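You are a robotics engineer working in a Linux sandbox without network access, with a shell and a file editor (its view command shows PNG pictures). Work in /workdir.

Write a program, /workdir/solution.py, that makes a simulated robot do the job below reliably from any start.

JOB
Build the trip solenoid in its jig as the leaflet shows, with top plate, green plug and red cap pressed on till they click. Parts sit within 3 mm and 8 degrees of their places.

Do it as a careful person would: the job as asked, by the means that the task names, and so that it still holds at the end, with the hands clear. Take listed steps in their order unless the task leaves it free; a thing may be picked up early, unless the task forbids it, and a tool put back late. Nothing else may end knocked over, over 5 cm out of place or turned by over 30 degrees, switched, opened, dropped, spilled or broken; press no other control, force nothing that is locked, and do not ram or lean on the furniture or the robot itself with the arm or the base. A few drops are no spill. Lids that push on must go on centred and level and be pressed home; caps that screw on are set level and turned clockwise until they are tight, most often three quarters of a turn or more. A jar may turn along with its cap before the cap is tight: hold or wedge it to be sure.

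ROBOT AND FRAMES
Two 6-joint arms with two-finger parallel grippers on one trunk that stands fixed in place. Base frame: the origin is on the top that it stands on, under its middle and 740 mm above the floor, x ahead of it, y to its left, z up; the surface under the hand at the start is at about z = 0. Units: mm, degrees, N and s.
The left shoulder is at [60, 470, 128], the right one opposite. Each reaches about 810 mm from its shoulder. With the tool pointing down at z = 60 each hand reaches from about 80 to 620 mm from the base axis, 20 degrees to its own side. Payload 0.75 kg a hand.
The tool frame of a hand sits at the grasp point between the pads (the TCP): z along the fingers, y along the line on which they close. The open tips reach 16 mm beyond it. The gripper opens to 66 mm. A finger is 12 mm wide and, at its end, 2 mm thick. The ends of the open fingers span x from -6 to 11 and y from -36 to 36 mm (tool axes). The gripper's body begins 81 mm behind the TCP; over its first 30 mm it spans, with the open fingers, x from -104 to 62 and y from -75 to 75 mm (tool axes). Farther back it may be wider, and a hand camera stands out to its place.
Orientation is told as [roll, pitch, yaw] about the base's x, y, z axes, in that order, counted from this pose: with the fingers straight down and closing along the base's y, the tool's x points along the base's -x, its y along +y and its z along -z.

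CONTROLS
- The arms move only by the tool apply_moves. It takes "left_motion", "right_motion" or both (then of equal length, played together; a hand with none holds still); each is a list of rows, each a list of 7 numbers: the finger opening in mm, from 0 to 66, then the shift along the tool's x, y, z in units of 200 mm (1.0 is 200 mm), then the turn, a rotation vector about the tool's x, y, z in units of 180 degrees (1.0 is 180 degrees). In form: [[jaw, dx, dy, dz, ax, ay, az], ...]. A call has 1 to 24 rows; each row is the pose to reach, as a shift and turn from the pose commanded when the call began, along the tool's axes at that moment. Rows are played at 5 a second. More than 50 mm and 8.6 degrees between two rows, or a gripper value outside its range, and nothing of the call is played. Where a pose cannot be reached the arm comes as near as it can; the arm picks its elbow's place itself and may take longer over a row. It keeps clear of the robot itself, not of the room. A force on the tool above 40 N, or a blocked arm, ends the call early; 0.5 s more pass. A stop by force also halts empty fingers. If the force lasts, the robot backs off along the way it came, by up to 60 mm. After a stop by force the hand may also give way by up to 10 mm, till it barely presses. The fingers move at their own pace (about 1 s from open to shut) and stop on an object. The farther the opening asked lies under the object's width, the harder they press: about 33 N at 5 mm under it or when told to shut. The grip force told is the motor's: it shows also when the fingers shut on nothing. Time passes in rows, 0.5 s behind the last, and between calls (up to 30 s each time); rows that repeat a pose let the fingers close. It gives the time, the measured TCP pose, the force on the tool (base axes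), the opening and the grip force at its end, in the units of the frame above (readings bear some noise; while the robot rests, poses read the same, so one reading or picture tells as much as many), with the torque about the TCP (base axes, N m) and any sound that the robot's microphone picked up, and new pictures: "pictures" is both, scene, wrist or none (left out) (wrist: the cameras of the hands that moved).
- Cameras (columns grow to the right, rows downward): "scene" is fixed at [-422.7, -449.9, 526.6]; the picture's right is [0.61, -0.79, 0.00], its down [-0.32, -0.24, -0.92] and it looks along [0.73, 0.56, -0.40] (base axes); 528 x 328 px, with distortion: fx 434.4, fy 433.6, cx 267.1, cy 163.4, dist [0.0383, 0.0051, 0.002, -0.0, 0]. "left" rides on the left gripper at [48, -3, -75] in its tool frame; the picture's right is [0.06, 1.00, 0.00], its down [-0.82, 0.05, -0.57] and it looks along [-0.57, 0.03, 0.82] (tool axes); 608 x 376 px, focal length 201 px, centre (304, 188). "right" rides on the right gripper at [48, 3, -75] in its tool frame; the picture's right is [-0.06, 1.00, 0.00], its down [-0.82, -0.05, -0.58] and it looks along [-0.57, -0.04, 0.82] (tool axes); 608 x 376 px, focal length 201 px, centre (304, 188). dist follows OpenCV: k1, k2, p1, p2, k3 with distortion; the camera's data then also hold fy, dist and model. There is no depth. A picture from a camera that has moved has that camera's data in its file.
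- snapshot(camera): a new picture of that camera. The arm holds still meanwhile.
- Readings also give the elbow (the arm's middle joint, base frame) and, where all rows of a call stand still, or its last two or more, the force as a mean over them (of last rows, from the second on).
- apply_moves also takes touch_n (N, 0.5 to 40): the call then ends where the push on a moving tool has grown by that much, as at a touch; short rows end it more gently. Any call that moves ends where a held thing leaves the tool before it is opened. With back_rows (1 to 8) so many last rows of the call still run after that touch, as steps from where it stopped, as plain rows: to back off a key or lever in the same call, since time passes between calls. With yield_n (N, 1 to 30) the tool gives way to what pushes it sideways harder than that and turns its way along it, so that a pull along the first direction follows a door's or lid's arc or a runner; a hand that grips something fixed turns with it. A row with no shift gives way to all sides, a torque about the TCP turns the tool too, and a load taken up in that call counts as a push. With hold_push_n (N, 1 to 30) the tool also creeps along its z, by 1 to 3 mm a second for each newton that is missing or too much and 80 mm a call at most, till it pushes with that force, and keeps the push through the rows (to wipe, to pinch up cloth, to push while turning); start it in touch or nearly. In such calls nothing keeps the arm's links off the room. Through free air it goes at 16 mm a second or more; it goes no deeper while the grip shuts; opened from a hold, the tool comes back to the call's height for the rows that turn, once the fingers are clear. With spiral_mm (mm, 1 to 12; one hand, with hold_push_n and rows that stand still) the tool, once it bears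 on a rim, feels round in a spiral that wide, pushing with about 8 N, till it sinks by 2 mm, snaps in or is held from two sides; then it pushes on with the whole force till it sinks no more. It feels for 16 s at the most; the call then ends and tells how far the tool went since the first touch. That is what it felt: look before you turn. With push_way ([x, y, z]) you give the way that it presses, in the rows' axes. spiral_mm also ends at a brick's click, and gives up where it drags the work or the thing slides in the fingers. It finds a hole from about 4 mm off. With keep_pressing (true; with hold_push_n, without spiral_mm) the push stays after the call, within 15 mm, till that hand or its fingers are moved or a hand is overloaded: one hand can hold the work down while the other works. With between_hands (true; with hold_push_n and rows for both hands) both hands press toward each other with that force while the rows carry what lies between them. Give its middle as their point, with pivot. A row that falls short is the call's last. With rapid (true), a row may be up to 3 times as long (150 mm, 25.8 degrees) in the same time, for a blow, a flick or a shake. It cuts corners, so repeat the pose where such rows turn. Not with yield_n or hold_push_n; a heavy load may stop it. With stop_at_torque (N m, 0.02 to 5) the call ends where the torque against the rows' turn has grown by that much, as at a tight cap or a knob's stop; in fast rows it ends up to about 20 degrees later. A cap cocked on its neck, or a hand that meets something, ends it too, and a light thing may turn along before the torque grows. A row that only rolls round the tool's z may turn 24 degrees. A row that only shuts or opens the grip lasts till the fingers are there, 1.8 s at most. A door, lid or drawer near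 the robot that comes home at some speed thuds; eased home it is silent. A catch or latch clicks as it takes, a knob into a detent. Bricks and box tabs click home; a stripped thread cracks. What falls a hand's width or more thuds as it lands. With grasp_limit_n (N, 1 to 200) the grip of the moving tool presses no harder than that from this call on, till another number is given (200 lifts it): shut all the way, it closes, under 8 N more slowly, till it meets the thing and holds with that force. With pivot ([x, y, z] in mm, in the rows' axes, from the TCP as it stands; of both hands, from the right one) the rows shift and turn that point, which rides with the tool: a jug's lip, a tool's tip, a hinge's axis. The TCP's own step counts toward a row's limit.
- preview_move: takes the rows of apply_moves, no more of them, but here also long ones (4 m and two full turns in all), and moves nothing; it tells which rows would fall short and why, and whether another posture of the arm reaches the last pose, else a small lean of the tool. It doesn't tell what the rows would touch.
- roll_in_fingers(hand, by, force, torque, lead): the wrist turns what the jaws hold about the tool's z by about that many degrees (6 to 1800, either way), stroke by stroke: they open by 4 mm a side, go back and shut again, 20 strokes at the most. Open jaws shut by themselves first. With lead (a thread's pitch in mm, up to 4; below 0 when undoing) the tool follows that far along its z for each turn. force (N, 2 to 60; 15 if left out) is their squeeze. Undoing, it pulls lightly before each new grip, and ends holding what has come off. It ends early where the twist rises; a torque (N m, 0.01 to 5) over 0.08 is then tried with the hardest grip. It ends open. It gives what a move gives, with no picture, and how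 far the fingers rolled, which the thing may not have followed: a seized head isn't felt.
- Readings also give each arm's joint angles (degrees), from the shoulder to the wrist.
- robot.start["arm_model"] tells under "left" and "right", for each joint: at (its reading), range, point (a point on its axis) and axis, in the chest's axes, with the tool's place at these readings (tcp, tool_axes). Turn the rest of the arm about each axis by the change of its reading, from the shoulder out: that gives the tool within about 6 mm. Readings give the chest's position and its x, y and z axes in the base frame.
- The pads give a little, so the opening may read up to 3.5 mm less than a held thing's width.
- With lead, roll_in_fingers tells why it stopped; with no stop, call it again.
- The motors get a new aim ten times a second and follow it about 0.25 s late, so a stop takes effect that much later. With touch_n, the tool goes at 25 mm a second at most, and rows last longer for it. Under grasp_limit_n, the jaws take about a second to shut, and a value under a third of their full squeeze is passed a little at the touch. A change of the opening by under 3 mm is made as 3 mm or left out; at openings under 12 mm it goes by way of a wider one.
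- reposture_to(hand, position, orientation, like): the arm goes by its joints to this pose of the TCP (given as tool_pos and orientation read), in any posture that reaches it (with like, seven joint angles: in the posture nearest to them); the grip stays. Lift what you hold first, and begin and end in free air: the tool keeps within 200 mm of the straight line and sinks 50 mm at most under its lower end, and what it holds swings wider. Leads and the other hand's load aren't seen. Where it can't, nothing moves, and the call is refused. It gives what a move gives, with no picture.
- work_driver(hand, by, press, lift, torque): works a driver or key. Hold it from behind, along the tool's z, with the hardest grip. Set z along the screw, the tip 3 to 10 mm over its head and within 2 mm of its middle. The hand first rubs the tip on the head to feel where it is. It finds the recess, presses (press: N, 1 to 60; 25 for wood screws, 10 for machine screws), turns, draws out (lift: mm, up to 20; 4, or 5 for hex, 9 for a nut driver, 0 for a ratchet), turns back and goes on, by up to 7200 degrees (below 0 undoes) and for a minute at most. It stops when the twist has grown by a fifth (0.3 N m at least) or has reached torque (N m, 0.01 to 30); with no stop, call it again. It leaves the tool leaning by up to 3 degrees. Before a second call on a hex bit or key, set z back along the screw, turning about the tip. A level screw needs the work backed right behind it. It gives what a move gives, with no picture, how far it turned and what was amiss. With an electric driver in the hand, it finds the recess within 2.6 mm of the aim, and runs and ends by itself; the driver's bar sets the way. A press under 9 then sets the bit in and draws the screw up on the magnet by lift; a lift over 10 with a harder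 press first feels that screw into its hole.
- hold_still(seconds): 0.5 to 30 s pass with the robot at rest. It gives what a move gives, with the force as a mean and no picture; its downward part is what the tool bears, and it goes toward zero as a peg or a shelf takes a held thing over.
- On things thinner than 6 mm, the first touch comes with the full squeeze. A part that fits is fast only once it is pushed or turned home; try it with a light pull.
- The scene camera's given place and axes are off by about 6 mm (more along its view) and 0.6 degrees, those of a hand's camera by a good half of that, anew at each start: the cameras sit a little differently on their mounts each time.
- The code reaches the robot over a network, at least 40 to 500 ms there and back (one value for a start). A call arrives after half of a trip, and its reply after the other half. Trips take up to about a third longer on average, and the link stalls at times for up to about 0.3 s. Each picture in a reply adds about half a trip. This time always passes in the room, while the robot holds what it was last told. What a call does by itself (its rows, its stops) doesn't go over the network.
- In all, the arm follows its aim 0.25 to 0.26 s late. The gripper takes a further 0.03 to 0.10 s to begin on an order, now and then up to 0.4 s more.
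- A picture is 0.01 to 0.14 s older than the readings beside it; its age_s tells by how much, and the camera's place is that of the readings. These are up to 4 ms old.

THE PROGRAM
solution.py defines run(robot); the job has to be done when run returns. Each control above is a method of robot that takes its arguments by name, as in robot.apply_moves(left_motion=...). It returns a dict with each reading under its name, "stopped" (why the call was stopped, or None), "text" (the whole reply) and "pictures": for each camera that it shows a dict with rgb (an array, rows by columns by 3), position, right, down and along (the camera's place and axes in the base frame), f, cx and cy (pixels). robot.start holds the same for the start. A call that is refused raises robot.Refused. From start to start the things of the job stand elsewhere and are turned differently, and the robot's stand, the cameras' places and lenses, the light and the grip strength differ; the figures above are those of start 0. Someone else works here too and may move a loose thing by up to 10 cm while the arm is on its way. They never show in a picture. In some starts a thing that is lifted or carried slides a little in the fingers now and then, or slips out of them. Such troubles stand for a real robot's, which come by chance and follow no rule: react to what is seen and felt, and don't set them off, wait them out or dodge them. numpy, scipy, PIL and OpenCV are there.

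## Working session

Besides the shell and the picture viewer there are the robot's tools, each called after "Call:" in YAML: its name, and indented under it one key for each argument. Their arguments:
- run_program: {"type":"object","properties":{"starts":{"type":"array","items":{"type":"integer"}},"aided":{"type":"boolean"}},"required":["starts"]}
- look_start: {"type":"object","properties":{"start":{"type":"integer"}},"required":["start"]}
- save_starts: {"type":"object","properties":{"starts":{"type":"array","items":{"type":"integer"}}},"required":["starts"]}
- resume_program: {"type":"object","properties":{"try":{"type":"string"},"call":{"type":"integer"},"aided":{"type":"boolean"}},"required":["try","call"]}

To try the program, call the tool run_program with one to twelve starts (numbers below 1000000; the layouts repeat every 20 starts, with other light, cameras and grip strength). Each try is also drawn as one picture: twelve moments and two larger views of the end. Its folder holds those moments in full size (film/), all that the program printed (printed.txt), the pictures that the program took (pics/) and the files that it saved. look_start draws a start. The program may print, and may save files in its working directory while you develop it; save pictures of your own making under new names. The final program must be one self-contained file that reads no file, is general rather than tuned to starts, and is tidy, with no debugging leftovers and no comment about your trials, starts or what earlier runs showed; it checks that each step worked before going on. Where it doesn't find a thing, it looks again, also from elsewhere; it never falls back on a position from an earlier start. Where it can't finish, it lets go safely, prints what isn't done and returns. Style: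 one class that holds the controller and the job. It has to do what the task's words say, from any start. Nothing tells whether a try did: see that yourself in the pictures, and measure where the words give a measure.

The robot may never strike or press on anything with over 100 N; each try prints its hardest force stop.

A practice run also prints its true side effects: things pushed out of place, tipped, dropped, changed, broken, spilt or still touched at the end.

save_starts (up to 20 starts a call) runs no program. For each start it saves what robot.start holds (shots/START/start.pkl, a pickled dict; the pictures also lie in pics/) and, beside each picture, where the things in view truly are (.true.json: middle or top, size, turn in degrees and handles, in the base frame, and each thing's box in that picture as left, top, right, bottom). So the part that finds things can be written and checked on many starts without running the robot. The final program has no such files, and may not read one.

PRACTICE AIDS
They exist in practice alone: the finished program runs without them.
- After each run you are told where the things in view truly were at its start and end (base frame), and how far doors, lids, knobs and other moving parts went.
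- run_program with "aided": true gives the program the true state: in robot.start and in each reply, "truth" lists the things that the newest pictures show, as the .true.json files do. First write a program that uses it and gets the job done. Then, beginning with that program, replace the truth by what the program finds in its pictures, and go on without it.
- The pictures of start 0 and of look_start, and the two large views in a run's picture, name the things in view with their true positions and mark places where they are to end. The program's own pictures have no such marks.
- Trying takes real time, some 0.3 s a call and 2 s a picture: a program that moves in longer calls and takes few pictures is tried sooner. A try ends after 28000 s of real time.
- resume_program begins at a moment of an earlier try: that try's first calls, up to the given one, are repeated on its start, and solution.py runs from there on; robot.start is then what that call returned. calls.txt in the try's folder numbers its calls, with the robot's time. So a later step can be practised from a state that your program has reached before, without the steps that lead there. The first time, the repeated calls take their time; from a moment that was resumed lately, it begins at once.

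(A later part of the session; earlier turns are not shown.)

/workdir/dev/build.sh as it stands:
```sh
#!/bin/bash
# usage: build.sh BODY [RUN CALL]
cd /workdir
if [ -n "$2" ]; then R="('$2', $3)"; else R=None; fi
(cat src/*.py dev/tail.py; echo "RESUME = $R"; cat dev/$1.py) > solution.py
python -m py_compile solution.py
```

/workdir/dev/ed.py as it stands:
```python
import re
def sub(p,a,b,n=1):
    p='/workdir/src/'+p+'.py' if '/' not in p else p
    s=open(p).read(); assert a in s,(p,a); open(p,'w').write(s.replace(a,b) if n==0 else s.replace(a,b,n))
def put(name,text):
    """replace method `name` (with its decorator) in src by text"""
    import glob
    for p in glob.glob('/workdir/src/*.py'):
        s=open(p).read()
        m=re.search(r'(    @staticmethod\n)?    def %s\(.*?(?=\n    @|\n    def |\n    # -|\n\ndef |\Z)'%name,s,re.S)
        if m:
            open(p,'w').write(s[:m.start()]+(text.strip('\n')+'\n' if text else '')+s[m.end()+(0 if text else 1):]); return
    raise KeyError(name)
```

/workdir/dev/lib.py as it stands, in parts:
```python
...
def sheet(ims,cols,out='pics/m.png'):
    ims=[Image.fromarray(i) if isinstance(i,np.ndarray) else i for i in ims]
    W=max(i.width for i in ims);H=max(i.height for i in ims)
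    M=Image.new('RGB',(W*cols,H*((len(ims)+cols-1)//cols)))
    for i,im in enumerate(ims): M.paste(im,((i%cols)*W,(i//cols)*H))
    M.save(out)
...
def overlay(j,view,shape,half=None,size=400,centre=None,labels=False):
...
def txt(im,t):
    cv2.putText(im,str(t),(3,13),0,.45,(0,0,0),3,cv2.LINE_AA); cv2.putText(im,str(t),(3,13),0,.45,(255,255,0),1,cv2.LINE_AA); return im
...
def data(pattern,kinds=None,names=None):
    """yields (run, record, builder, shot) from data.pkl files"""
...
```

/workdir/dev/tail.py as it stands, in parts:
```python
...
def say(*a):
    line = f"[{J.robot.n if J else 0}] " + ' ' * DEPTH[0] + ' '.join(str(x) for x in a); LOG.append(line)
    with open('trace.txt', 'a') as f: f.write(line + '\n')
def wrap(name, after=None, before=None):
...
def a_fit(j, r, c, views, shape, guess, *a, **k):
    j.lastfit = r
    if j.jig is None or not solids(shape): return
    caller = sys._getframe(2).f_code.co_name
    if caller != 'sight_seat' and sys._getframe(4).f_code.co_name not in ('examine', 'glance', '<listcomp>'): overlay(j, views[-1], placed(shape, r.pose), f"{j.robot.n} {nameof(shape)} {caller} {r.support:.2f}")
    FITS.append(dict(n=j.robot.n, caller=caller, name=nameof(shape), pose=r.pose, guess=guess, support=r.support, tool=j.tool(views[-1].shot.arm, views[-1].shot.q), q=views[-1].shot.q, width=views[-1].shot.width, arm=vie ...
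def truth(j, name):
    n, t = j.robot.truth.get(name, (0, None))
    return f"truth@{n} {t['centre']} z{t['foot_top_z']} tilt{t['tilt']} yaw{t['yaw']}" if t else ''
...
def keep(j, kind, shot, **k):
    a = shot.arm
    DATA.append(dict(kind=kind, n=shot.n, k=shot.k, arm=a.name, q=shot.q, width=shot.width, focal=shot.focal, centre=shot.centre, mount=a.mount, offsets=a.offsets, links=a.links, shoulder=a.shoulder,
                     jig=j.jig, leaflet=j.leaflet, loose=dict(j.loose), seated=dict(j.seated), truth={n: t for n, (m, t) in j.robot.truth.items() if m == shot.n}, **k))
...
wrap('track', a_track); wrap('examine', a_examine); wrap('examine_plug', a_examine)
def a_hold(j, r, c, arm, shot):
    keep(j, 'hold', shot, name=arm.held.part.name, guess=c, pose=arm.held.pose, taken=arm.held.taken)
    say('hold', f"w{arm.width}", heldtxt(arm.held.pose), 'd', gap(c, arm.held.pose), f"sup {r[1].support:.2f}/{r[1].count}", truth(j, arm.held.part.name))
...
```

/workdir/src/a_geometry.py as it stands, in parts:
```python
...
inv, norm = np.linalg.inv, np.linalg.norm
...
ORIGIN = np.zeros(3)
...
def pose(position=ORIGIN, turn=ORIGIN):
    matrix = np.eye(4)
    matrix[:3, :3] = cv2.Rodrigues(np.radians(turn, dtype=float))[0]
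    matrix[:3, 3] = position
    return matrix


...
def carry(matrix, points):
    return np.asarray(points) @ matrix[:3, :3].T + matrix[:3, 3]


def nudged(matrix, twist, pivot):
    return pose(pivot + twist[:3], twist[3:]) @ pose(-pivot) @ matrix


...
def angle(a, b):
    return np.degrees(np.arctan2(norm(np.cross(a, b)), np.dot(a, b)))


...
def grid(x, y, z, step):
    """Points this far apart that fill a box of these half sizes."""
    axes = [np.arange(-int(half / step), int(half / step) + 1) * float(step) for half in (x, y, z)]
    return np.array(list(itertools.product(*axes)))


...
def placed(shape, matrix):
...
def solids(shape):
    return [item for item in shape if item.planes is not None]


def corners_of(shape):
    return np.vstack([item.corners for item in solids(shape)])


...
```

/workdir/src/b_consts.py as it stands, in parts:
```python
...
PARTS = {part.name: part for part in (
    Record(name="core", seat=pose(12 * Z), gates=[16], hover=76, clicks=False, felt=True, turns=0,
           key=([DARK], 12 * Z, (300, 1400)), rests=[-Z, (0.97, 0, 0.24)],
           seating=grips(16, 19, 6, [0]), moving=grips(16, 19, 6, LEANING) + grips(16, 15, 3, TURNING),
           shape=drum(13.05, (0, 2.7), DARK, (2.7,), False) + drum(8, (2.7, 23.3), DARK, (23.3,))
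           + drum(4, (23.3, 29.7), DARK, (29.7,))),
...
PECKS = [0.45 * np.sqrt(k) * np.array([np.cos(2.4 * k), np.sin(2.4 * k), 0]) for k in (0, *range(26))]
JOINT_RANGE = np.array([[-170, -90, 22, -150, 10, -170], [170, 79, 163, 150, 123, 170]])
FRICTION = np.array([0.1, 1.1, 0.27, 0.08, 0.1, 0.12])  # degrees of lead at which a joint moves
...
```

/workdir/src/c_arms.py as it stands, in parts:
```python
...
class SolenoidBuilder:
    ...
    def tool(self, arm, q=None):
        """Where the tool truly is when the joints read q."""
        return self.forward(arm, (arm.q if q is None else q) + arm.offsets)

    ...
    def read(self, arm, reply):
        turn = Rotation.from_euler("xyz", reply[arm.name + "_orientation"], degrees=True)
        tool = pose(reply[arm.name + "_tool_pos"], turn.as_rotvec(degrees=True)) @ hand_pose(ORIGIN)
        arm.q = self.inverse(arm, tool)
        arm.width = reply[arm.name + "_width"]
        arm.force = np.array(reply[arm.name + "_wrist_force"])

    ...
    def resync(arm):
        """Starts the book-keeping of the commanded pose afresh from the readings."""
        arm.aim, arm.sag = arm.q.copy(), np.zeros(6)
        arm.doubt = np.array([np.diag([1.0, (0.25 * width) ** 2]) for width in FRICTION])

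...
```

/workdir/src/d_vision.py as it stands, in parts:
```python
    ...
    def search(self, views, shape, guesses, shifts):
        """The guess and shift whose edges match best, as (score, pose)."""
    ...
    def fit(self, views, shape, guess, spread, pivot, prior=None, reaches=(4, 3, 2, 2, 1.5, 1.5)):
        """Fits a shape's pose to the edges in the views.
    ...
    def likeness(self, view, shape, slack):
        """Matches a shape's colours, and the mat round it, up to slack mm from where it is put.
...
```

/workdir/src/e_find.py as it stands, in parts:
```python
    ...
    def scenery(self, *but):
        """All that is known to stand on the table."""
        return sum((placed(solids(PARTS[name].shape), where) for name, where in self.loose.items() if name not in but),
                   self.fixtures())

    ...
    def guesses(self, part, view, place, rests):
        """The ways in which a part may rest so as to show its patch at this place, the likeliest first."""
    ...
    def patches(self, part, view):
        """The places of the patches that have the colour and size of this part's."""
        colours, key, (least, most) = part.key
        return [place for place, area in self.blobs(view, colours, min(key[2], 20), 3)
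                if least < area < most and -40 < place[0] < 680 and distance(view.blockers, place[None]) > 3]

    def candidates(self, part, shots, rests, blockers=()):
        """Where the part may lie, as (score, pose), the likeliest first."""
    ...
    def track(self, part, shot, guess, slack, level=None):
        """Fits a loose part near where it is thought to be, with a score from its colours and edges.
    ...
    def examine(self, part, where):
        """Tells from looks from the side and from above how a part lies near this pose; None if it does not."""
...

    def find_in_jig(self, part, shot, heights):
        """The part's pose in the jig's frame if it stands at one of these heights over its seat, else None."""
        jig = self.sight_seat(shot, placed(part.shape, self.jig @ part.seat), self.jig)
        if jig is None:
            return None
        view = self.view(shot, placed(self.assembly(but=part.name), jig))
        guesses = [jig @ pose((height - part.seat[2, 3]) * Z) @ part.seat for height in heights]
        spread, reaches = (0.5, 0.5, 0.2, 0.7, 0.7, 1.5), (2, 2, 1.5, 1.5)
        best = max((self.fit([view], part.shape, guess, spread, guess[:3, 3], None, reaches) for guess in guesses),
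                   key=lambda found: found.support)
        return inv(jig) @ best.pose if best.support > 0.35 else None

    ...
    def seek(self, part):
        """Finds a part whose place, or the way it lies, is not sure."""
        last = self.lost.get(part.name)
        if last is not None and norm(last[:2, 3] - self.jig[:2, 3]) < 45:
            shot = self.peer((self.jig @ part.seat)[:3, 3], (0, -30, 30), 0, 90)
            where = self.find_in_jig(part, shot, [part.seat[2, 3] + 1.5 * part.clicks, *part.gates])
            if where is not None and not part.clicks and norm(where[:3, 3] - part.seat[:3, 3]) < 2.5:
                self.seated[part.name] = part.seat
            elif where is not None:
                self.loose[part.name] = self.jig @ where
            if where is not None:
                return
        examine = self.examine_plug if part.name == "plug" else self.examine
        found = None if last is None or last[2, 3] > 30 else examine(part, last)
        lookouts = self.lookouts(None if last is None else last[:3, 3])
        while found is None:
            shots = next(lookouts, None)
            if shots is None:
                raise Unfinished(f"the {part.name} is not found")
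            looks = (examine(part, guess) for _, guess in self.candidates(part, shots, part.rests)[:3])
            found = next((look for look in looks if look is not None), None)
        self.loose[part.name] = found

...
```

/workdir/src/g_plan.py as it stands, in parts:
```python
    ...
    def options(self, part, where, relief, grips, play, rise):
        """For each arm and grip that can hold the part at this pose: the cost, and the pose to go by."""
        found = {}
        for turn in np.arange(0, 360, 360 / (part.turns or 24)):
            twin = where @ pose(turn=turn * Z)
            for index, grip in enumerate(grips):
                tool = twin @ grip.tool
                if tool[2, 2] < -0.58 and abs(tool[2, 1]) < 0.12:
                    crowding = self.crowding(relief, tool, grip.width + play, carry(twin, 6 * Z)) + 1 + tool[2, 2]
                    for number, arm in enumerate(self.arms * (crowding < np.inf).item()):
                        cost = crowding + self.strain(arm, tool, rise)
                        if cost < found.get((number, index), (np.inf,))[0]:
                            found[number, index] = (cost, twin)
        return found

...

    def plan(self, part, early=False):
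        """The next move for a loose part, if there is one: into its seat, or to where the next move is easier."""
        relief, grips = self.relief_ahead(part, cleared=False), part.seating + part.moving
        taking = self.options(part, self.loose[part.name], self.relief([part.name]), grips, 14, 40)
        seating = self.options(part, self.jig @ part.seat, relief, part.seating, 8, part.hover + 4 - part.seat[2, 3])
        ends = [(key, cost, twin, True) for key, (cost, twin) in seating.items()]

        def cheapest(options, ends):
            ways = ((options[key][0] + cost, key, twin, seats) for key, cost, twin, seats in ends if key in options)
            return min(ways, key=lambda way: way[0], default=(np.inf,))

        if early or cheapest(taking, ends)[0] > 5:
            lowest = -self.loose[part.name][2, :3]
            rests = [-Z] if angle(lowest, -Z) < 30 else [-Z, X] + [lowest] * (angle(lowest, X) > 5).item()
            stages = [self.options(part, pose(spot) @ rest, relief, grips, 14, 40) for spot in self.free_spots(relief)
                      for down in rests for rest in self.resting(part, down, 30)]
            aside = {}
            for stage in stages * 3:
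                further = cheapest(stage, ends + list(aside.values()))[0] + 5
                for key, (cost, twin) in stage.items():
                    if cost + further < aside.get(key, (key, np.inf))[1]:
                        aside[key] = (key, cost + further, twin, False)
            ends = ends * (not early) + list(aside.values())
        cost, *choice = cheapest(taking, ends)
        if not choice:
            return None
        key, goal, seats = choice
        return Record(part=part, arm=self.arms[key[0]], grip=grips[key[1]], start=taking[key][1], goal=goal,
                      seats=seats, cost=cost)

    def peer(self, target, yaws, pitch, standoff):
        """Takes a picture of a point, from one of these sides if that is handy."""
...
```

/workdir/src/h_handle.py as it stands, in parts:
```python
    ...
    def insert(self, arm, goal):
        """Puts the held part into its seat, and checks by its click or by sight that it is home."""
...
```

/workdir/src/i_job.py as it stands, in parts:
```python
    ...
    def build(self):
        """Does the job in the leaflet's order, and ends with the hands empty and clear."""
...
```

View /workdir/pics/m.png

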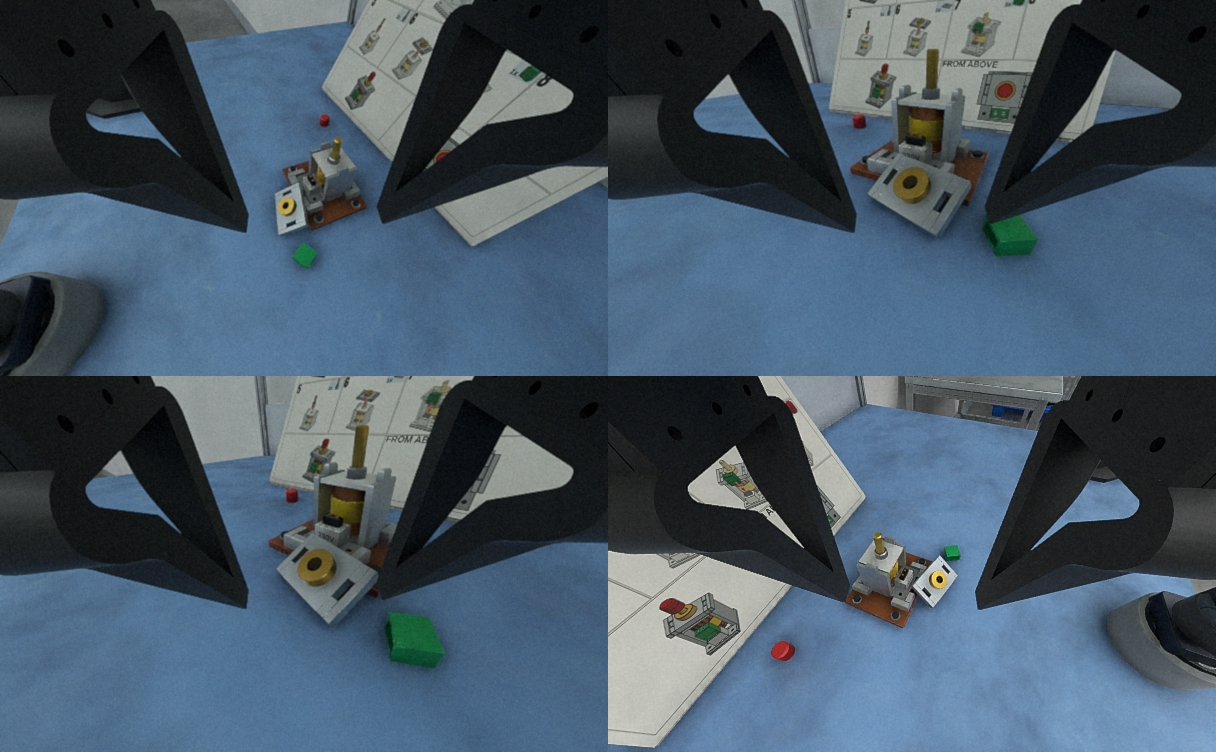

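```bash
cd /workdir && cp -r src dev/src_ctx8a && python - <<'E'
import sys; sys.path.insert(0,'dev')
from ed import *
sub('e_find','''    def find_in_jig(self''','''    def track_askew(self, part, view, guess, slack):
        """Fits a part that may be this many degrees off the guess in any way, with a score as in track."""
        centre = corners_of(part.shape).mean(0)
        for step in (slack, slack / 2):
            turned = [nudged(guess, np.r_[ORIGIN, turn], carry(guess, centre)) for turn in step * grid(1, 1, 1, 1)]
            _, guess = self.search([view], part.shape, turned, grid(4, 4, 4, 1) * (1, 1, 2) * step / 8)
        found = self.fit([view], part.shape, guess, (4, 4, 6, 6, 6, 6), carry(guess, centre))
        found.score = self.likeness(view, placed(solids(part.shape), found.pose), 0.5)[0] * found.support
        return found

    def examine_askew(self, part, where):
        """Tells from two looks how a part leans on something near this pose; None if it does not."""
        middle = carry(where, corners_of(part.shape).mean(0))
        view = self.view(self.peer(middle, range(0, 360, 45), -10, 55), self.scenery(part.name))
        fits = [self.track_askew(part, view, guess, 8) for place in self.patches(part, view)
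                if norm((place - middle)[:2]) < 45 for _, guess in self.guesses(part, view, place, SLANTS)[:12]]
        fits = sorted((found for found in fits if found.score > 0.45), key=lambda found: -found.score)[:5]
        if not fits:
            return None
        view = self.view(self.peer(middle, range(0, 360, 45), 22, 55), self.scenery(part.name))
        best = max((self.track_askew(part, view, found.pose, 6) for found in fits), key=lambda found: found.score)
        return best.pose if best.score > 0.45 else None

    def find_in_jig(self''')
sub('b_consts','''JOINT_RANGE =''','''SLANTS = [carry(pose(turn=137.5 * k * Z), (np.sqrt(1 - z * z), 0, z)) for k, z in enumerate(np.arange(-0.98, 1, 0.04))]
JOINT_RANGE =''')
E
cat > dev/askew.py <<'E'
from lib import *
ims=[]
for run,d,j,shot in data(sys.argv[1],['examine'],sys.argv[2].split(',')):
    part=PARTS[d.name]; view=j.view(shot,j.scenery(d.name)); middle=carry(d.guess,corners_of(part.shape).mean(0)); t0=time.time()
    fits=[j.track_askew(part,view,g,8) for place in j.patches(part,view) if norm((place-middle)[:2])<45 for _,g in j.guesses(part,view,place,SLANTS)[:12]]
    fits.sort(key=lambda f:-f.score); t=d.truth.get(d.name,{})
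    print(run,d.n,d.name,f'{time.time()-t0:.0f}s',[(round(float(f.score),2),round(angle(f.pose[:3,2],Z))) for f in fits[:6]],fits and carry(fits[0].pose,corners_of(part.shape).mean(0)).round(),t.get('centre'),t.get('tilt'))
    if fits: ims.append(txt(overlay(j,view,placed(part.shape,fits[0].pose),size=260),f'{d.n} {fits[0].score:.2f}'))
sheet(ims[:18],6)
E
cd dev && python askew.py 037_start203 plate
```

```text
Traceback (most recent call last):
  File "/workdir/dev/askew.py", line 9, in <module>
    sheet(ims[:18],6)
    ~~~~~^^^^^^^^^^^^
  File "/workdir/dev/lib.py", line 21, in sheet
    W=max(i.width for i in ims);H=max(i.height for i in ims)
ValueError: max() iterable argument is empty
```

```bash
cd /workdir && python - <<'E'
import sys; sys.path.insert(0,'dev')
from ed import *
put('examine_askew','''
    def examine_askew(self, part, where):
        """Tells from two looks how a part leans on something near this pose; None if it does not."""
        mark, guesses = carry(where, part.key[1]), None
        for pitch, slack in ((5, 8), (25, 6)):
            view = self.view(self.peer(mark, range(0, 360, 45), pitch, 65), self.scenery(part.name))
            guesses = guesses or [guess for _, guess in self.guesses(part, view, mark, SLANTS)[:12]]
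            fits = sorted((self.track_askew(part, view, guess, slack) for guess in guesses), key=lambda fit: -fit.score)
            guesses = [found.pose for found in fits[:5] if found.score > 0.45]
            if not guesses:
                return None
        return guesses[0]
''')
sub('e_find','''            looks = (examine(part, guess) for _, guess in self.candidates(part, shots, part.rests)[:3])
''','''            candidates = self.candidates(part, shots, part.rests)
            looks = itertools.chain((examine(part, guess) for _, guess in candidates[:3]),
                                    (self.examine_askew(part, guess) for _, guess in candidates[:2]))
''')
sub('g_plan','''    def plan(self, part, early=False):
        """The next move for a loose part, if there is one: into its seat, or to where the next move is easier."""
''','''    def nearest_rest(self, part):
        """The way of resting that is nearest to a loose part's pose, and by how many degrees it is off."""
        turns = np.arange(0, 360, 360 / (part.turns or 72))
        downs = [carry(pose(turn=turn * Z), -self.loose[part.name][2, :3]) for turn in turns]
        return min(((rest, min(angle(down, rest) for down in downs)) for rest in part.rests), key=lambda way: way[1])

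    def plan(self, part, early=False):
        """The next move for a loose part, if there is one: into its seat, or to where the next move is easier.

        A part that leans on something is laid down properly first.
        """
        lowest, slant = self.nearest_rest(part)
        early = early or bool(slant > 6)
''')
sub('g_plan','''            lowest = -self.loose[part.name][2, :3]
            rests = [-Z] if angle(lowest, -Z) < 30 else [-Z, X] + [lowest] * (angle(lowest, X) > 5).item()
''','''            rests = np.unique([-Z, lowest, X if lowest[2] > 0.9 else lowest], axis=0)
''')
sub('g_plan','abs(tool[2, 1]) < 0.12','abs(tool[2, 1]) < 0.2')
sub('/workdir/dev/tail.py',"def a_hold(j","""AS = []
wrap('track_askew', lambda j, r, c, part, view, *a: AS.append((r.score, r.pose, view.shot)))
def a_askew(j, r, c, part, where):
    for shot in {id(e[2]): e[2] for e in AS}.values():
        best = max((e for e in AS if e[2] is shot), key=lambda e: e[0]); keep(j, 'askew', shot, name=part.name, guess=where, pose=r)
        overlay(j, j.view(shot), placed(part.shape, best[1]), f"{shot.n} {part.name} askew {best[0]:.2f}")
    say('ASKEW', part.name, where[:3, 3], '->', None if r is None else f"{carry(r, corners_of(part.shape).mean(0))} tilt {angle(r[:3,2], Z):.0f}", [sorted((round(float(s), 2) for s, p, sh in AS if sh.n == n), reverse=True)[:3] for n in sorted({e[2].n for e in AS})], truth(j, part.name)); AS.clear()
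wrap('examine_askew', a_askew)
def a_hold(j""")
sub('/workdir/dev/tail.py',"('examine', 'glance', '<listcomp>')","('examine', 'glance', '<listcomp>', '<genexpr>')")
E
cat > dev/body_lost.py <<'E'
def body(j):
    j.robot.n = 154
    for a in j.arms: j.read(a, j.robot.start); j.resync(a); a.parked = a.name == 'right'
    j.loose.pop('plate'); j.lost['plate'] = pose((270, 35, 100))
    j.build()
E
dev/build.sh body_lost 037_start203 125; awk 'length>120{print FILENAME":"FNR": "length}' src/*.py
```

```text
(no output)
```

Call:
resume_program:
  try: "037_start203"
  call: 154
  aided: true

```text
start 203: the program ran to its end; ended at 372 s after 4 calls; force stops 0; side effects: none; picture: runs/038_start203/film.png
truly, at the start (base frame, mm): iron core middle [149.0, 104.0, 16.0], turned 14.0 degrees; return spring middle [337.0, 121.0, 8.0], turned -165.0 degrees; solenoid coil middle [312.0, 199.0, 24.0], turned 176.0 degrees; solenoid plunger middle [293.0, 130.0, 24.0], turned 119.0 degrees; top plate middle [105.0, -124.0, 8.0], turned -163.0 degrees; terminal plug middle [274.0, -36.0, 7.0], turned 30.0 degrees; striker cap middle [417.0, 191.0, 9.0], turned -47.0 degrees; solenoid yoke middle [342.0, 50.0, 41.0], turned -90.0 degrees; leaflet middle [572.0, 102.0, 133.0], turned -88.0 degrees
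truly, at the end (base frame, mm): solenoid coil middle [342.0, 49.0, 40.0], turned -90.0 degrees; solenoid plunger middle [352.0, 49.0, 76.0], turned 120.0 degrees; top plate middle [278.0, 30.0, 18.0], turned -105.0 degrees; terminal plug middle [274.0, -36.0, 7.0], turned 30.0 degrees; striker cap middle [417.0, 191.0, 9.0], turned -47.0 degrees; solenoid yoke middle [342.0, 50.0, 41.0], turned -90.0 degrees
fore(self, *a, **k) if before else None
          ~~~~~~^^^^^^^^^^^^^^^
  File "solution.py", line 1752, in <lambda>
    wrap('install', None, lambda j, part: part.name in j.seated or snapshot_state(j, part.name))
                                                                   ~~~~~~~~~~~~~~^^^^^^^^^^^^^^
  File "solution.py", line 1696, in snapshot_state
    pickle.dump(state, open(f'state_{j.robot.n}.pkl', 'wb')); say('STATE', tag, j.robot.n, 't', j.robot.last['t'])
    ~~~~~~~~~~~^^^^^^^^^^^^^^^^^^^^^^^^^^^^^^^^^^^^^^^^^^^^^
AttributeError: Can't get local object 'run.<locals>.<lambda>'

calls 158 t 371.9 cpu 0 seated ['core', 'spring', 'coil', 'plunger']
```

```bash
cd /workdir && ls && ls dev src && cat dev/tail.py && cat dev/build.sh dev/final.sh && wc -l src/*
```

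```text
__pycache__
dev
pics
runs
shots
solution.py
src
start0
dev:
aims.pkl
an2.py
an2b.py
an3.py
an4.py
an5.py
an6.py
askew.py
ba0.py
base.py
body1.py
body2.py
body3.py
body4.py
body5.py
body6.py
body_drop.py
body_edge.py
body_lost.py
body_thumb.py
build.sh
cams0.pkl
crops.py
e1.py
e2.py
e3.py
e4.py
ed.py
edge0.py
final.sh
fing0.pkl
fitfinger.py
fitfinger2.py
fitjig.py
fitparts.py
g1.py
jigpar.pkl
jigposes.pkl
k1.py
k2.py
k3.py
kin.py
lib.py
mk_surv.py
mont.py
noplan.py
ov.py
p1.py
p2.py
plugcue.pkl
plugcue.py
plugcue2.py
q1.py
q10.py
q11.py
q12.py
q2.py
q3.py
q4.py
q5.py
q6.py
q7.py
q8.py
q9.py
r1.py
r2.py
r3.py
r4.py
r5.py
rec.py
refine.py
s1.py
s2.py
show_layouts.py
src_ctx3
src_ctx4
src_ctx5
src_ctx6
src_ctx7
src_ctx8a
sum.sh
surv.pkl
t1.py
tail.py
tr.sh
v1.py
v2.py
v3.py
v4.py
v5.py
v6.py
v7.py

src:
a_geometry.py
b_consts.py
c_arms.py
d_vision.py
e_find.py
f_motion.py
g_plan.py
h_handle.py
i_job.py
j_run.py

import pickle, time, os, sys, functools, traceback
np.set_printoptions(precision=2, suppress=True, linewidth=200)
class Rec:
    def __init__(s, robot):
        s.r = robot; s.start = robot.start; s.Refused = robot.Refused; s.n = 0; s.last = robot.start; s.truth = {}; s.text = []
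    def __getattr__(s, name):
        def call(**kw):
            res = getattr(s.r, name)(**kw); s.n += 1
            if 't' in res: s.last = res
            for t in res.get('truth', []): s.truth[t['name'].split()[-1]] = (s.n, t)
            odd = [l for l in res['text'].split('\n') if not l.startswith(('t:', 'left_', 'right_', 'chest', 'left joints', 'right joints', 'stops so far'))]
            if odd and name != 'snapshot': say('   TEXT', ' / '.join(odd)[:400])
            return res
        return call
J = None; DEPTH = [0]; LOG = []; OV = []
def say(*a):
    line = f"[{J.robot.n if J else 0}] " + ' ' * DEPTH[0] + ' '.join(str(x) for x in a); LOG.append(line)
    with open('trace.txt', 'a') as f: f.write(line + '\n')
def wrap(name, after=None, before=None):
    f = getattr(SolenoidBuilder, name)
    @functools.wraps(f)
    def g(self, *a, **k):
        ctx = before(self, *a, **k) if before else None
        DEPTH[0] += 1
        try: r = f(self, *a, **k)
        except Setback as e: DEPTH[0] -= 1; say(name, 'SETBACK', e); raise
        DEPTH[0] -= 1
        if after: after(self, r, ctx, *a, **k)
        return r
    setattr(SolenoidBuilder, name, g)
def overlay(j, view, shape, label, size=300):
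    P, uv, n = j.outline(view, shape)
    if not len(uv): return
    off, g = j.nearest_edges(j.smoothed(view.shot), uv, n, 1.5)
    u, v = (uv.max(0) + uv.min(0)) / 2; half = (uv.max(0) - uv.min(0)).max() * .62 + 8; sc = size / 2 / half
    M = np.array([[-sc, 0, (u + half) * sc], [0, -sc, (v + half) * sc]], float)
    im = cv2.warpAffine((255 * (view.shot.rgb / 255.) ** .75).astype('uint8'), M, (size, size), flags=cv2.INTER_CUBIC)
    for p, o, gg in zip(uv, off, g):
        a = M @ [*p, 1]; cv2.circle(im, (int(a[0] * 16), int(a[1] * 16)), 10, (0, 255, 0) if abs(o) < .7 and gg > .017 else (255, 0, 255), -1, cv2.LINE_AA, 4)
    for c, w in (((0, 0, 0), 3), ((255, 255, 0), 1)): cv2.putText(im, label, (3, 13), 0, .45, c, w, cv2.LINE_AA)
    os.makedirs('ov', exist_ok=True); OV.append(0); cv2.imwrite(f'ov/{j.robot.n:04d}_{len(OV):03d}_{label.split()[1]}.jpg', im[..., ::-1])
FITS = []
def nameof(shape): return next((p.name for p in PARTS.values() if p.shape is shape), 'jig')
def a_fit(j, r, c, views, shape, guess, *a, **k):
    j.lastfit = r
    if j.jig is None or not solids(shape): return
    caller = sys._getframe(2).f_code.co_name
    if caller != 'sight_seat' and sys._getframe(4).f_code.co_name not in ('examine', 'glance', '<listcomp>', '<genexpr>'): overlay(j, views[-1], placed(shape, r.pose), f"{j.robot.n} {nameof(shape)} {caller} {r.support:.2f}")
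    FITS.append(dict(n=j.robot.n, caller=caller, name=nameof(shape), pose=r.pose, guess=guess, support=r.support, tool=j.tool(views[-1].shot.arm, views[-1].shot.q), q=views[-1].shot.q, width=views[-1].shot.width, arm=views[-1].shot.arm.name, mount=views[-1].shot.arm.mount))
def truth(j, name):
    n, t = j.robot.truth.get(name, (0, None))
    return f"truth@{n} {t['centre']} z{t['foot_top_z']} tilt{t['tilt']} yaw{t['yaw']}" if t else ''
def heldtxt(T): return f"{T[:3,3]} axis {np.degrees(T[:2,2])}"
def snapshot_state(j, tag):
    state = {k: v for k, v in j.__dict__.items() if k not in ('robot',)}
    pickle.dump(state, open(f'state_{j.robot.n}.pkl', 'wb')); say('STATE', tag, j.robot.n, 't', j.robot.last['t'])
wrap('fit', a_fit)
DATA = []
def keep(j, kind, shot, **k):
    a = shot.arm
    DATA.append(dict(kind=kind, n=shot.n, k=shot.k, arm=a.name, q=shot.q, width=shot.width, focal=shot.focal, centre=shot.centre, mount=a.mount, offsets=a.offsets, links=a.links, shoulder=a.shoulder,
                     jig=j.jig, leaflet=j.leaflet, loose=dict(j.loose), seated=dict(j.seated), truth={n: t for n, (m, t) in j.robot.truth.items() if m == shot.n}, **k))
SHOTS = []
def a_shot(j, r, c, *a, **k): r.n = j.robot.n; r.k = len(SHOTS); SHOTS.append(0)
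_shot = SolenoidBuilder.shot; SolenoidBuilder.shot = lambda self, arm, reply: _shot(arm, reply); wrap('shot', a_shot)
def a_track(j, r, c, part, shot, guess, slack, level=None):
    if slack != 7:
        keep(j, 'track', shot, name=part.name, guess=guess, slack=slack, level=level, pose=r.pose, score=r.score)
        say('track', part.name, f"{r.pose[:3,3]} moved {gap(guess, r.pose)[[0,1,2,5]]} score {r.score:.2f} sup {r.support:.2f}/{r.count}", truth(j, part.name))
    else: EX.append((r.score, r.pose, shot))
EX = []
def a_examine(j, r, c, part, where):
    if EX:
        for shot in {id(e[2]): e[2] for e in EX}.values():
            keep(j, 'examine', shot, name=part.name, guess=where, pose=r)
            if r is not None: overlay(j, j.view(shot), placed(part.shape, r), f"{j.robot.n} {part.name} examine")
        EX.sort(key=lambda e: -e[0])
    say('EXAMINE', part.name, where[:3, 3], '->', None if r is None else f"{r[:3,3]} up {r[:3,2]}", [{round(angle(p[:3, 2], Z) / 90): round(float(s), 2) for s, p, sh in EX[::-1] if sh.n == n} for n in sorted({e[2].n for e in EX})], truth(j, part.name)); EX.clear()
wrap('track', a_track); wrap('examine', a_examine); wrap('examine_plug', a_examine)
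AS = []
wrap('track_askew', lambda j, r, c, part, view, *a: AS.append((r.score, r.pose, view.shot)))
def a_askew(j, r, c, part, where):
    for shot in {id(e[2]): e[2] for e in AS}.values():
        best = max((e for e in AS if e[2] is shot), key=lambda e: e[0]); keep(j, 'askew', shot, name=part.name, guess=where, pose=r)
        overlay(j, j.view(shot), placed(part.shape, best[1]), f"{shot.n} {part.name} askew {best[0]:.2f}")
    say('ASKEW', part.name, where[:3, 3], '->', None if r is None else f"{carry(r, corners_of(part.shape).mean(0))} tilt {angle(r[:3,2], Z):.0f}", [sorted((round(float(s), 2) for s, p, sh in AS if sh.n == n), reverse=True)[:3] for n in sorted({e[2].n for e in AS})], truth(j, part.name)); AS.clear()
wrap('examine_askew', a_askew)
def a_hold(j, r, c, arm, shot):
    keep(j, 'hold', shot, name=arm.held.part.name, guess=c, pose=arm.held.pose, taken=arm.held.taken)
    say('hold', f"w{arm.width}", heldtxt(arm.held.pose), 'd', gap(c, arm.held.pose), f"sup {r[1].support:.2f}/{r[1].count}", truth(j, arm.held.part.name))
wrap('check_hold', a_hold, lambda j, arm, shot: arm.held.pose)
def a_slide(j, r, c, arm, shot):
    DATA[-1]['pose'] = arm.held.pose
    if j.lastfit.pose is arm.held.pose: say('SLID', heldtxt(arm.held.pose), 'd', gap(c, arm.held.pose), f"sup {j.lastfit.support:.2f}")
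wrap('check_slide', a_slide, lambda j, arm, shot: arm.held.pose); wrap('shift_to_top', lambda j, *a: say('THUMB'))
wrap('sight_jig', lambda j, r, c, shot, *a, **k: j.jig is not None and setattr(j, 'sj', (r, f"sup {j.lastfit.support:.2f}/{j.lastfit.count}")))
wrap('sight_seat', lambda j, r, c, shot, *a, **k: say('jig', None if r is None else f"{gap(j.jig, r, 50 * Z)} yoke {gap(j.sj[0], r)[[0, 1, 5]]} {j.lastfit.support:.2f}", j.sj[1]))
def a_injig(j, r, c, part, shot, heights):
    keep(j, 'injig', shot, name=part.name, pose=r)
    say('INJIG', part.name, None if r is None else gap(part.seat, r), [round(float(f["support"]), 2) for f in FITS[-len(heights):]], truth(j, part.name))
wrap('find_in_jig', a_injig)
wrap('candidates', lambda j, r, c, part, shots, rests, *a: (len(shots) > 1 or (r and norm(r[0][1][:2, 3] - j.loose.get(part.name, r[0][1])[:2, 3]) > 30)) and say('cand', part.name, [(round(float(s), 2), *p[:2, 3].round().astype(int).tolist()) for s, p in r[:4]]))
wrap('settle', lambda j, r, c, arm, goal, point, tol: j.robot.n > c[1] and say('settle', c[0][:3], '->', gap(j.tool(arm), goal, point), j.robot.n - c[1], 'calls'), lambda j, arm, goal, point, tol: (gap(j.tool(arm), goal, point), j.robot.n))
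wrap('descend', lambda j, r, c, arm, goal: say('descend', f"{c:.1f} to {goal[2,3]:.1f} short {r:.1f} xy", gap(goal, j.tool(arm) @ arm.held.pose)[[0, 1, 3, 4, 5]], 'F', arm.force), lambda j, arm, goal: j.foot(arm)[2])
wrap('feel', lambda j, r, c, arm, seat, gate: say('FEEL', arm.held.part.name, gap(c, arm.held.pose)[:3], f'rise {seat.rise:.2f}'), lambda j, arm, *a: arm.held.pose)
wrap('thread', lambda j, r, c, arm, seat, gate: say('THREAD', arm.held.part.name, f"{gate:.0f} at {j.height(arm, seat):.1f} calls", j.robot.n - c), lambda j, arm, *a: j.robot.n)
wrap('feed', lambda j, r, c, arm, seat, goal: j.robot.n > c and say('feed', f"{goal:.0f} at {j.height(arm, seat):.1f} calls", j.robot.n - c, gap(j.above(seat, goal), j.tool(arm) @ arm.held.pose)[[0, 1, 3, 4, 5]], 'F', arm.force), lambda j, arm, *a: j.robot.n)
wrap('lean', lambda j, r, c, arm, rest, point, force: say('lean', force, 'moved', gap(c, j.tool(arm), point)[:3], 'F', arm.force, 'w', arm.width), lambda j, arm, *a: j.tool(arm))
wrap('travel', lambda j, r, c, arm, goal, *a, **k: say('travel', arm.name, goal[:3, 3], 'err', gap(j.tool(arm), goal)[:3]))
wrap('plan', lambda j, r, c, part, *a, **k: say('PLAN', part.name, None) if r is None else say('PLAN', part.name, r.arm.name, 'seats' if r.seats else r.goal[:3, 3], f"cost {r.cost:.1f} tilt {angle((r.start @ r.grip.tool)[:3,2], -Z):.0f}"))
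wrap('let_go', lambda j, r, c, arm, *a, **k: say('let_go', c, truth(j, c)), lambda j, arm, *a, **k: arm.held.part.name)
wrap('install', None, lambda j, part: part.name in j.seated or snapshot_state(j, part.name))
wrap('calibrate_joints', lambda j, r, c: len(j.seated) and say('CALIB', j.jig[:2, 3], j.arms[0].offsets, j.arms[1].offsets, len(j.sightings)))
wrap('screws_show', lambda j, r, *a: r and say('screws show')); wrap('advance'); wrap('recover')
MOVES = []
wrap('play', lambda j, r, c, arm, aims, *a, **k: MOVES.append((j.robot.n, arm.name, c[0], c[1], np.array(aims), arm.q, np.r_[arm.force, j.robot.last[arm.name + '_moment']], arm.sag, arm.friction, [f.name for f in traceback.extract_stack()[-12:] if f.name not in ('g', '<lambda>', '<genexpr>')])), lambda j, arm, *a, **k: (arm.q, arm.aim))
def run(robot):
    global J
    J = j = SolenoidBuilder.__new__(SolenoidBuilder) if RESUME else SolenoidBuilder(Rec(robot)); t0 = time.process_time()
    if RESUME:
        j.robot = Rec(robot)
        j.__dict__.update(pickle.load(open(f'/workdir/runs/{RESUME[0]}/state_{RESUME[1]}.pkl', 'rb'))); j.robot.n = RESUME[1]; j.prepare = lambda: None; j.troubled = False
    try: body(j)
    except Exception: say(traceback.format_exc()); print(traceback.format_exc()[-600:])
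    pickle.dump((DATA, MOVES), open('data.pkl', 'wb'))
    print('calls', j.robot.n, 't', j.robot.last['t'], 'cpu', round(time.process_time() - t0), 'seated', list(j.seated))
#!/bin/bash
# usage: build.sh BODY [RUN CALL]
cd /workdir
if [ -n "$2" ]; then R="('$2', $3)"; else R=None; fi
(cat src/*.py dev/tail.py; echo "RESUME = $R"; cat dev/$1.py) > solution.py
python -m py_compile solution.py
#!/bin/bash
cd /workdir && cat src/*.py > solution.py && python -m py_compile solution.py && md5sum solution.py
  239 src/a_geometry.py
  106 src/b_consts.py
  182 src/c_arms.py
  256 src/d_vision.py
  250 src/e_find.py
  104 src/f_motion.py
  116 src/g_plan.py
  252 src/h_handle.py
  130 src/i_job.py
    4 src/j_run.py
 1639 total
```

```bash
cd /workdir && diff -r dev/src_ctx8a src; cat dev/body_lost.py; cat dev/body_drop.py
```

```text
diff -r dev/src_ctx8a/b_consts.py src/b_consts.py
87a88
> SLANTS = [carry(pose(turn=137.5 * k * Z), (np.sqrt(1 - z * z), 0, z)) for k, z in enumerate(np.arange(-0.98, 1, 0.04))]
diff -r dev/src_ctx8a/e_find.py src/e_find.py
177a178,199
>     def track_askew(self, part, view, guess, slack):
>         """Fits a part that may be this many degrees off the guess in any way, with a score as in track."""
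>         centre = corners_of(part.shape).mean(0)
>         for step in (slack, slack / 2):
>             turned = [nudged(guess, np.r_[ORIGIN, turn], carry(guess, centre)) for turn in step * grid(1, 1, 1, 1)]
>             _, guess = self.search([view], part.shape, turned, grid(4, 4, 4, 1) * (1, 1, 2) * step / 8)
>         found = self.fit([view], part.shape, guess, (4, 4, 6, 6, 6, 6), carry(guess, centre))
>         found.score = self.likeness(view, placed(solids(part.shape), found.pose), 0.5)[0] * found.support
>         return found
> 
>     def examine_askew(self, part, where):
>         """Tells from two looks how a part leans on something near this pose; None if it does not."""
>         mark, guesses = carry(where, part.key[1]), None
>         for pitch, slack in ((5, 8), (25, 6)):
>             view = self.view(self.peer(mark, range(0, 360, 45), pitch, 65), self.scenery(part.name))
>             guesses = guesses or [guess for _, guess in self.guesses(part, view, mark, SLANTS)[:12]]
>             fits = sorted((self.track_askew(part, view, guess, slack) for guess in guesses), key=lambda fit: -fit.score)
>             guesses = [found.pose for found in fits[:5] if found.score > 0.45]
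>             if not guesses:
>                 return None
>         return guesses[0]
> 
216c238,240
<             looks = (examine(part, guess) for _, guess in self.candidates(part, shots, part.rests)[:3])
---
>             candidates = self.candidates(part, shots, part.rests)
>             looks = itertools.chain((examine(part, guess) for _, guess in candidates[:3]),
>                                     (self.examine_askew(part, guess) for _, guess in candidates[:2]))
diff -r dev/src_ctx8a/g_plan.py src/g_plan.py
32c32
<                 if tool[2, 2] < -0.58 and abs(tool[2, 1]) < 0.12:
---
>                 if tool[2, 2] < -0.58 and abs(tool[2, 1]) < 0.2:
62a63,68
>     def nearest_rest(self, part):
>         """The way of resting that is nearest to a loose part's pose, and by how many degrees it is off."""
>         turns = np.arange(0, 360, 360 / (part.turns or 72))
>         downs = [carry(pose(turn=turn * Z), -self.loose[part.name][2, :3]) for turn in turns]
>         return min(((rest, min(angle(down, rest) for down in downs)) for rest in part.rests), key=lambda way: way[1])
> 
64c70,75
<         """The next move for a loose part, if there is one: into its seat, or to where the next move is easier."""
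---
>         """The next move for a loose part, if there is one: into its seat, or to where the next move is easier.
> 
>         A part that leans on something is laid down properly first.
>         """
>         lowest, slant = self.nearest_rest(part)
>         early = early or bool(slant > 6)
75,76c86
<             lowest = -self.loose[part.name][2, :3]
<             rests = [-Z] if angle(lowest, -Z) < 30 else [-Z, X] + [lowest] * (angle(lowest, X) > 5).item()
---
>             rests = np.unique([-Z, lowest, X if lowest[2] > 0.9 else lowest], axis=0)
def body(j):
    j.robot.n = 154
    for a in j.arms: j.read(a, j.robot.start); j.resync(a); a.parked = a.name == 'right'
    j.loose.pop('plate'); j.lost['plate'] = pose((270, 35, 100))
    j.build()
_pick = SolenoidBuilder.pick
DROP = set()
def pick(self, move):
    _pick(self, move)
    if move.part.name in DROP:
        DROP.discard(move.part.name); arm = move.arm; tool = self.tool(arm)
        turns = [RNG.choice([-1, 1]) * 55 * Y, 55 * Y, -55 * Y, 45 * X, -45 * X]
        if RNG.random() < .4: turns.insert(0, RNG.choice([-1, 1]) * 45 * X)
        for turn in turns:
            goal = pose(25 * Z) @ tool @ pose(PADS, turn) @ pose(-PADS)
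            if self.joints(arm, goal) is not None and self.crowding(self.relief(), goal, 66, goal[:3, 3]) < np.inf:
                self.slide(arm, pose(25 * Z) @ tool); self.slide(arm, goal); break
        self.grip(arm, min(66, arm.held.width + 14)); say('DROPPED', move.part.name, turn)
        raise Setback('injected drop')
SolenoidBuilder.pick = pick
def body(j):
    global RNG
    RNG = np.random.default_rng(int(abs(j.robot.start['left_tool_pos'][0] * 1000 + j.robot.start['right_tool_pos'][1] * 10)))
    names = list(PARTS); k = RNG.integers(7); DROP.update(names[(k + i) % 7] for i in (0, 2, 4)); print('drop', DROP)
    j.build()
```

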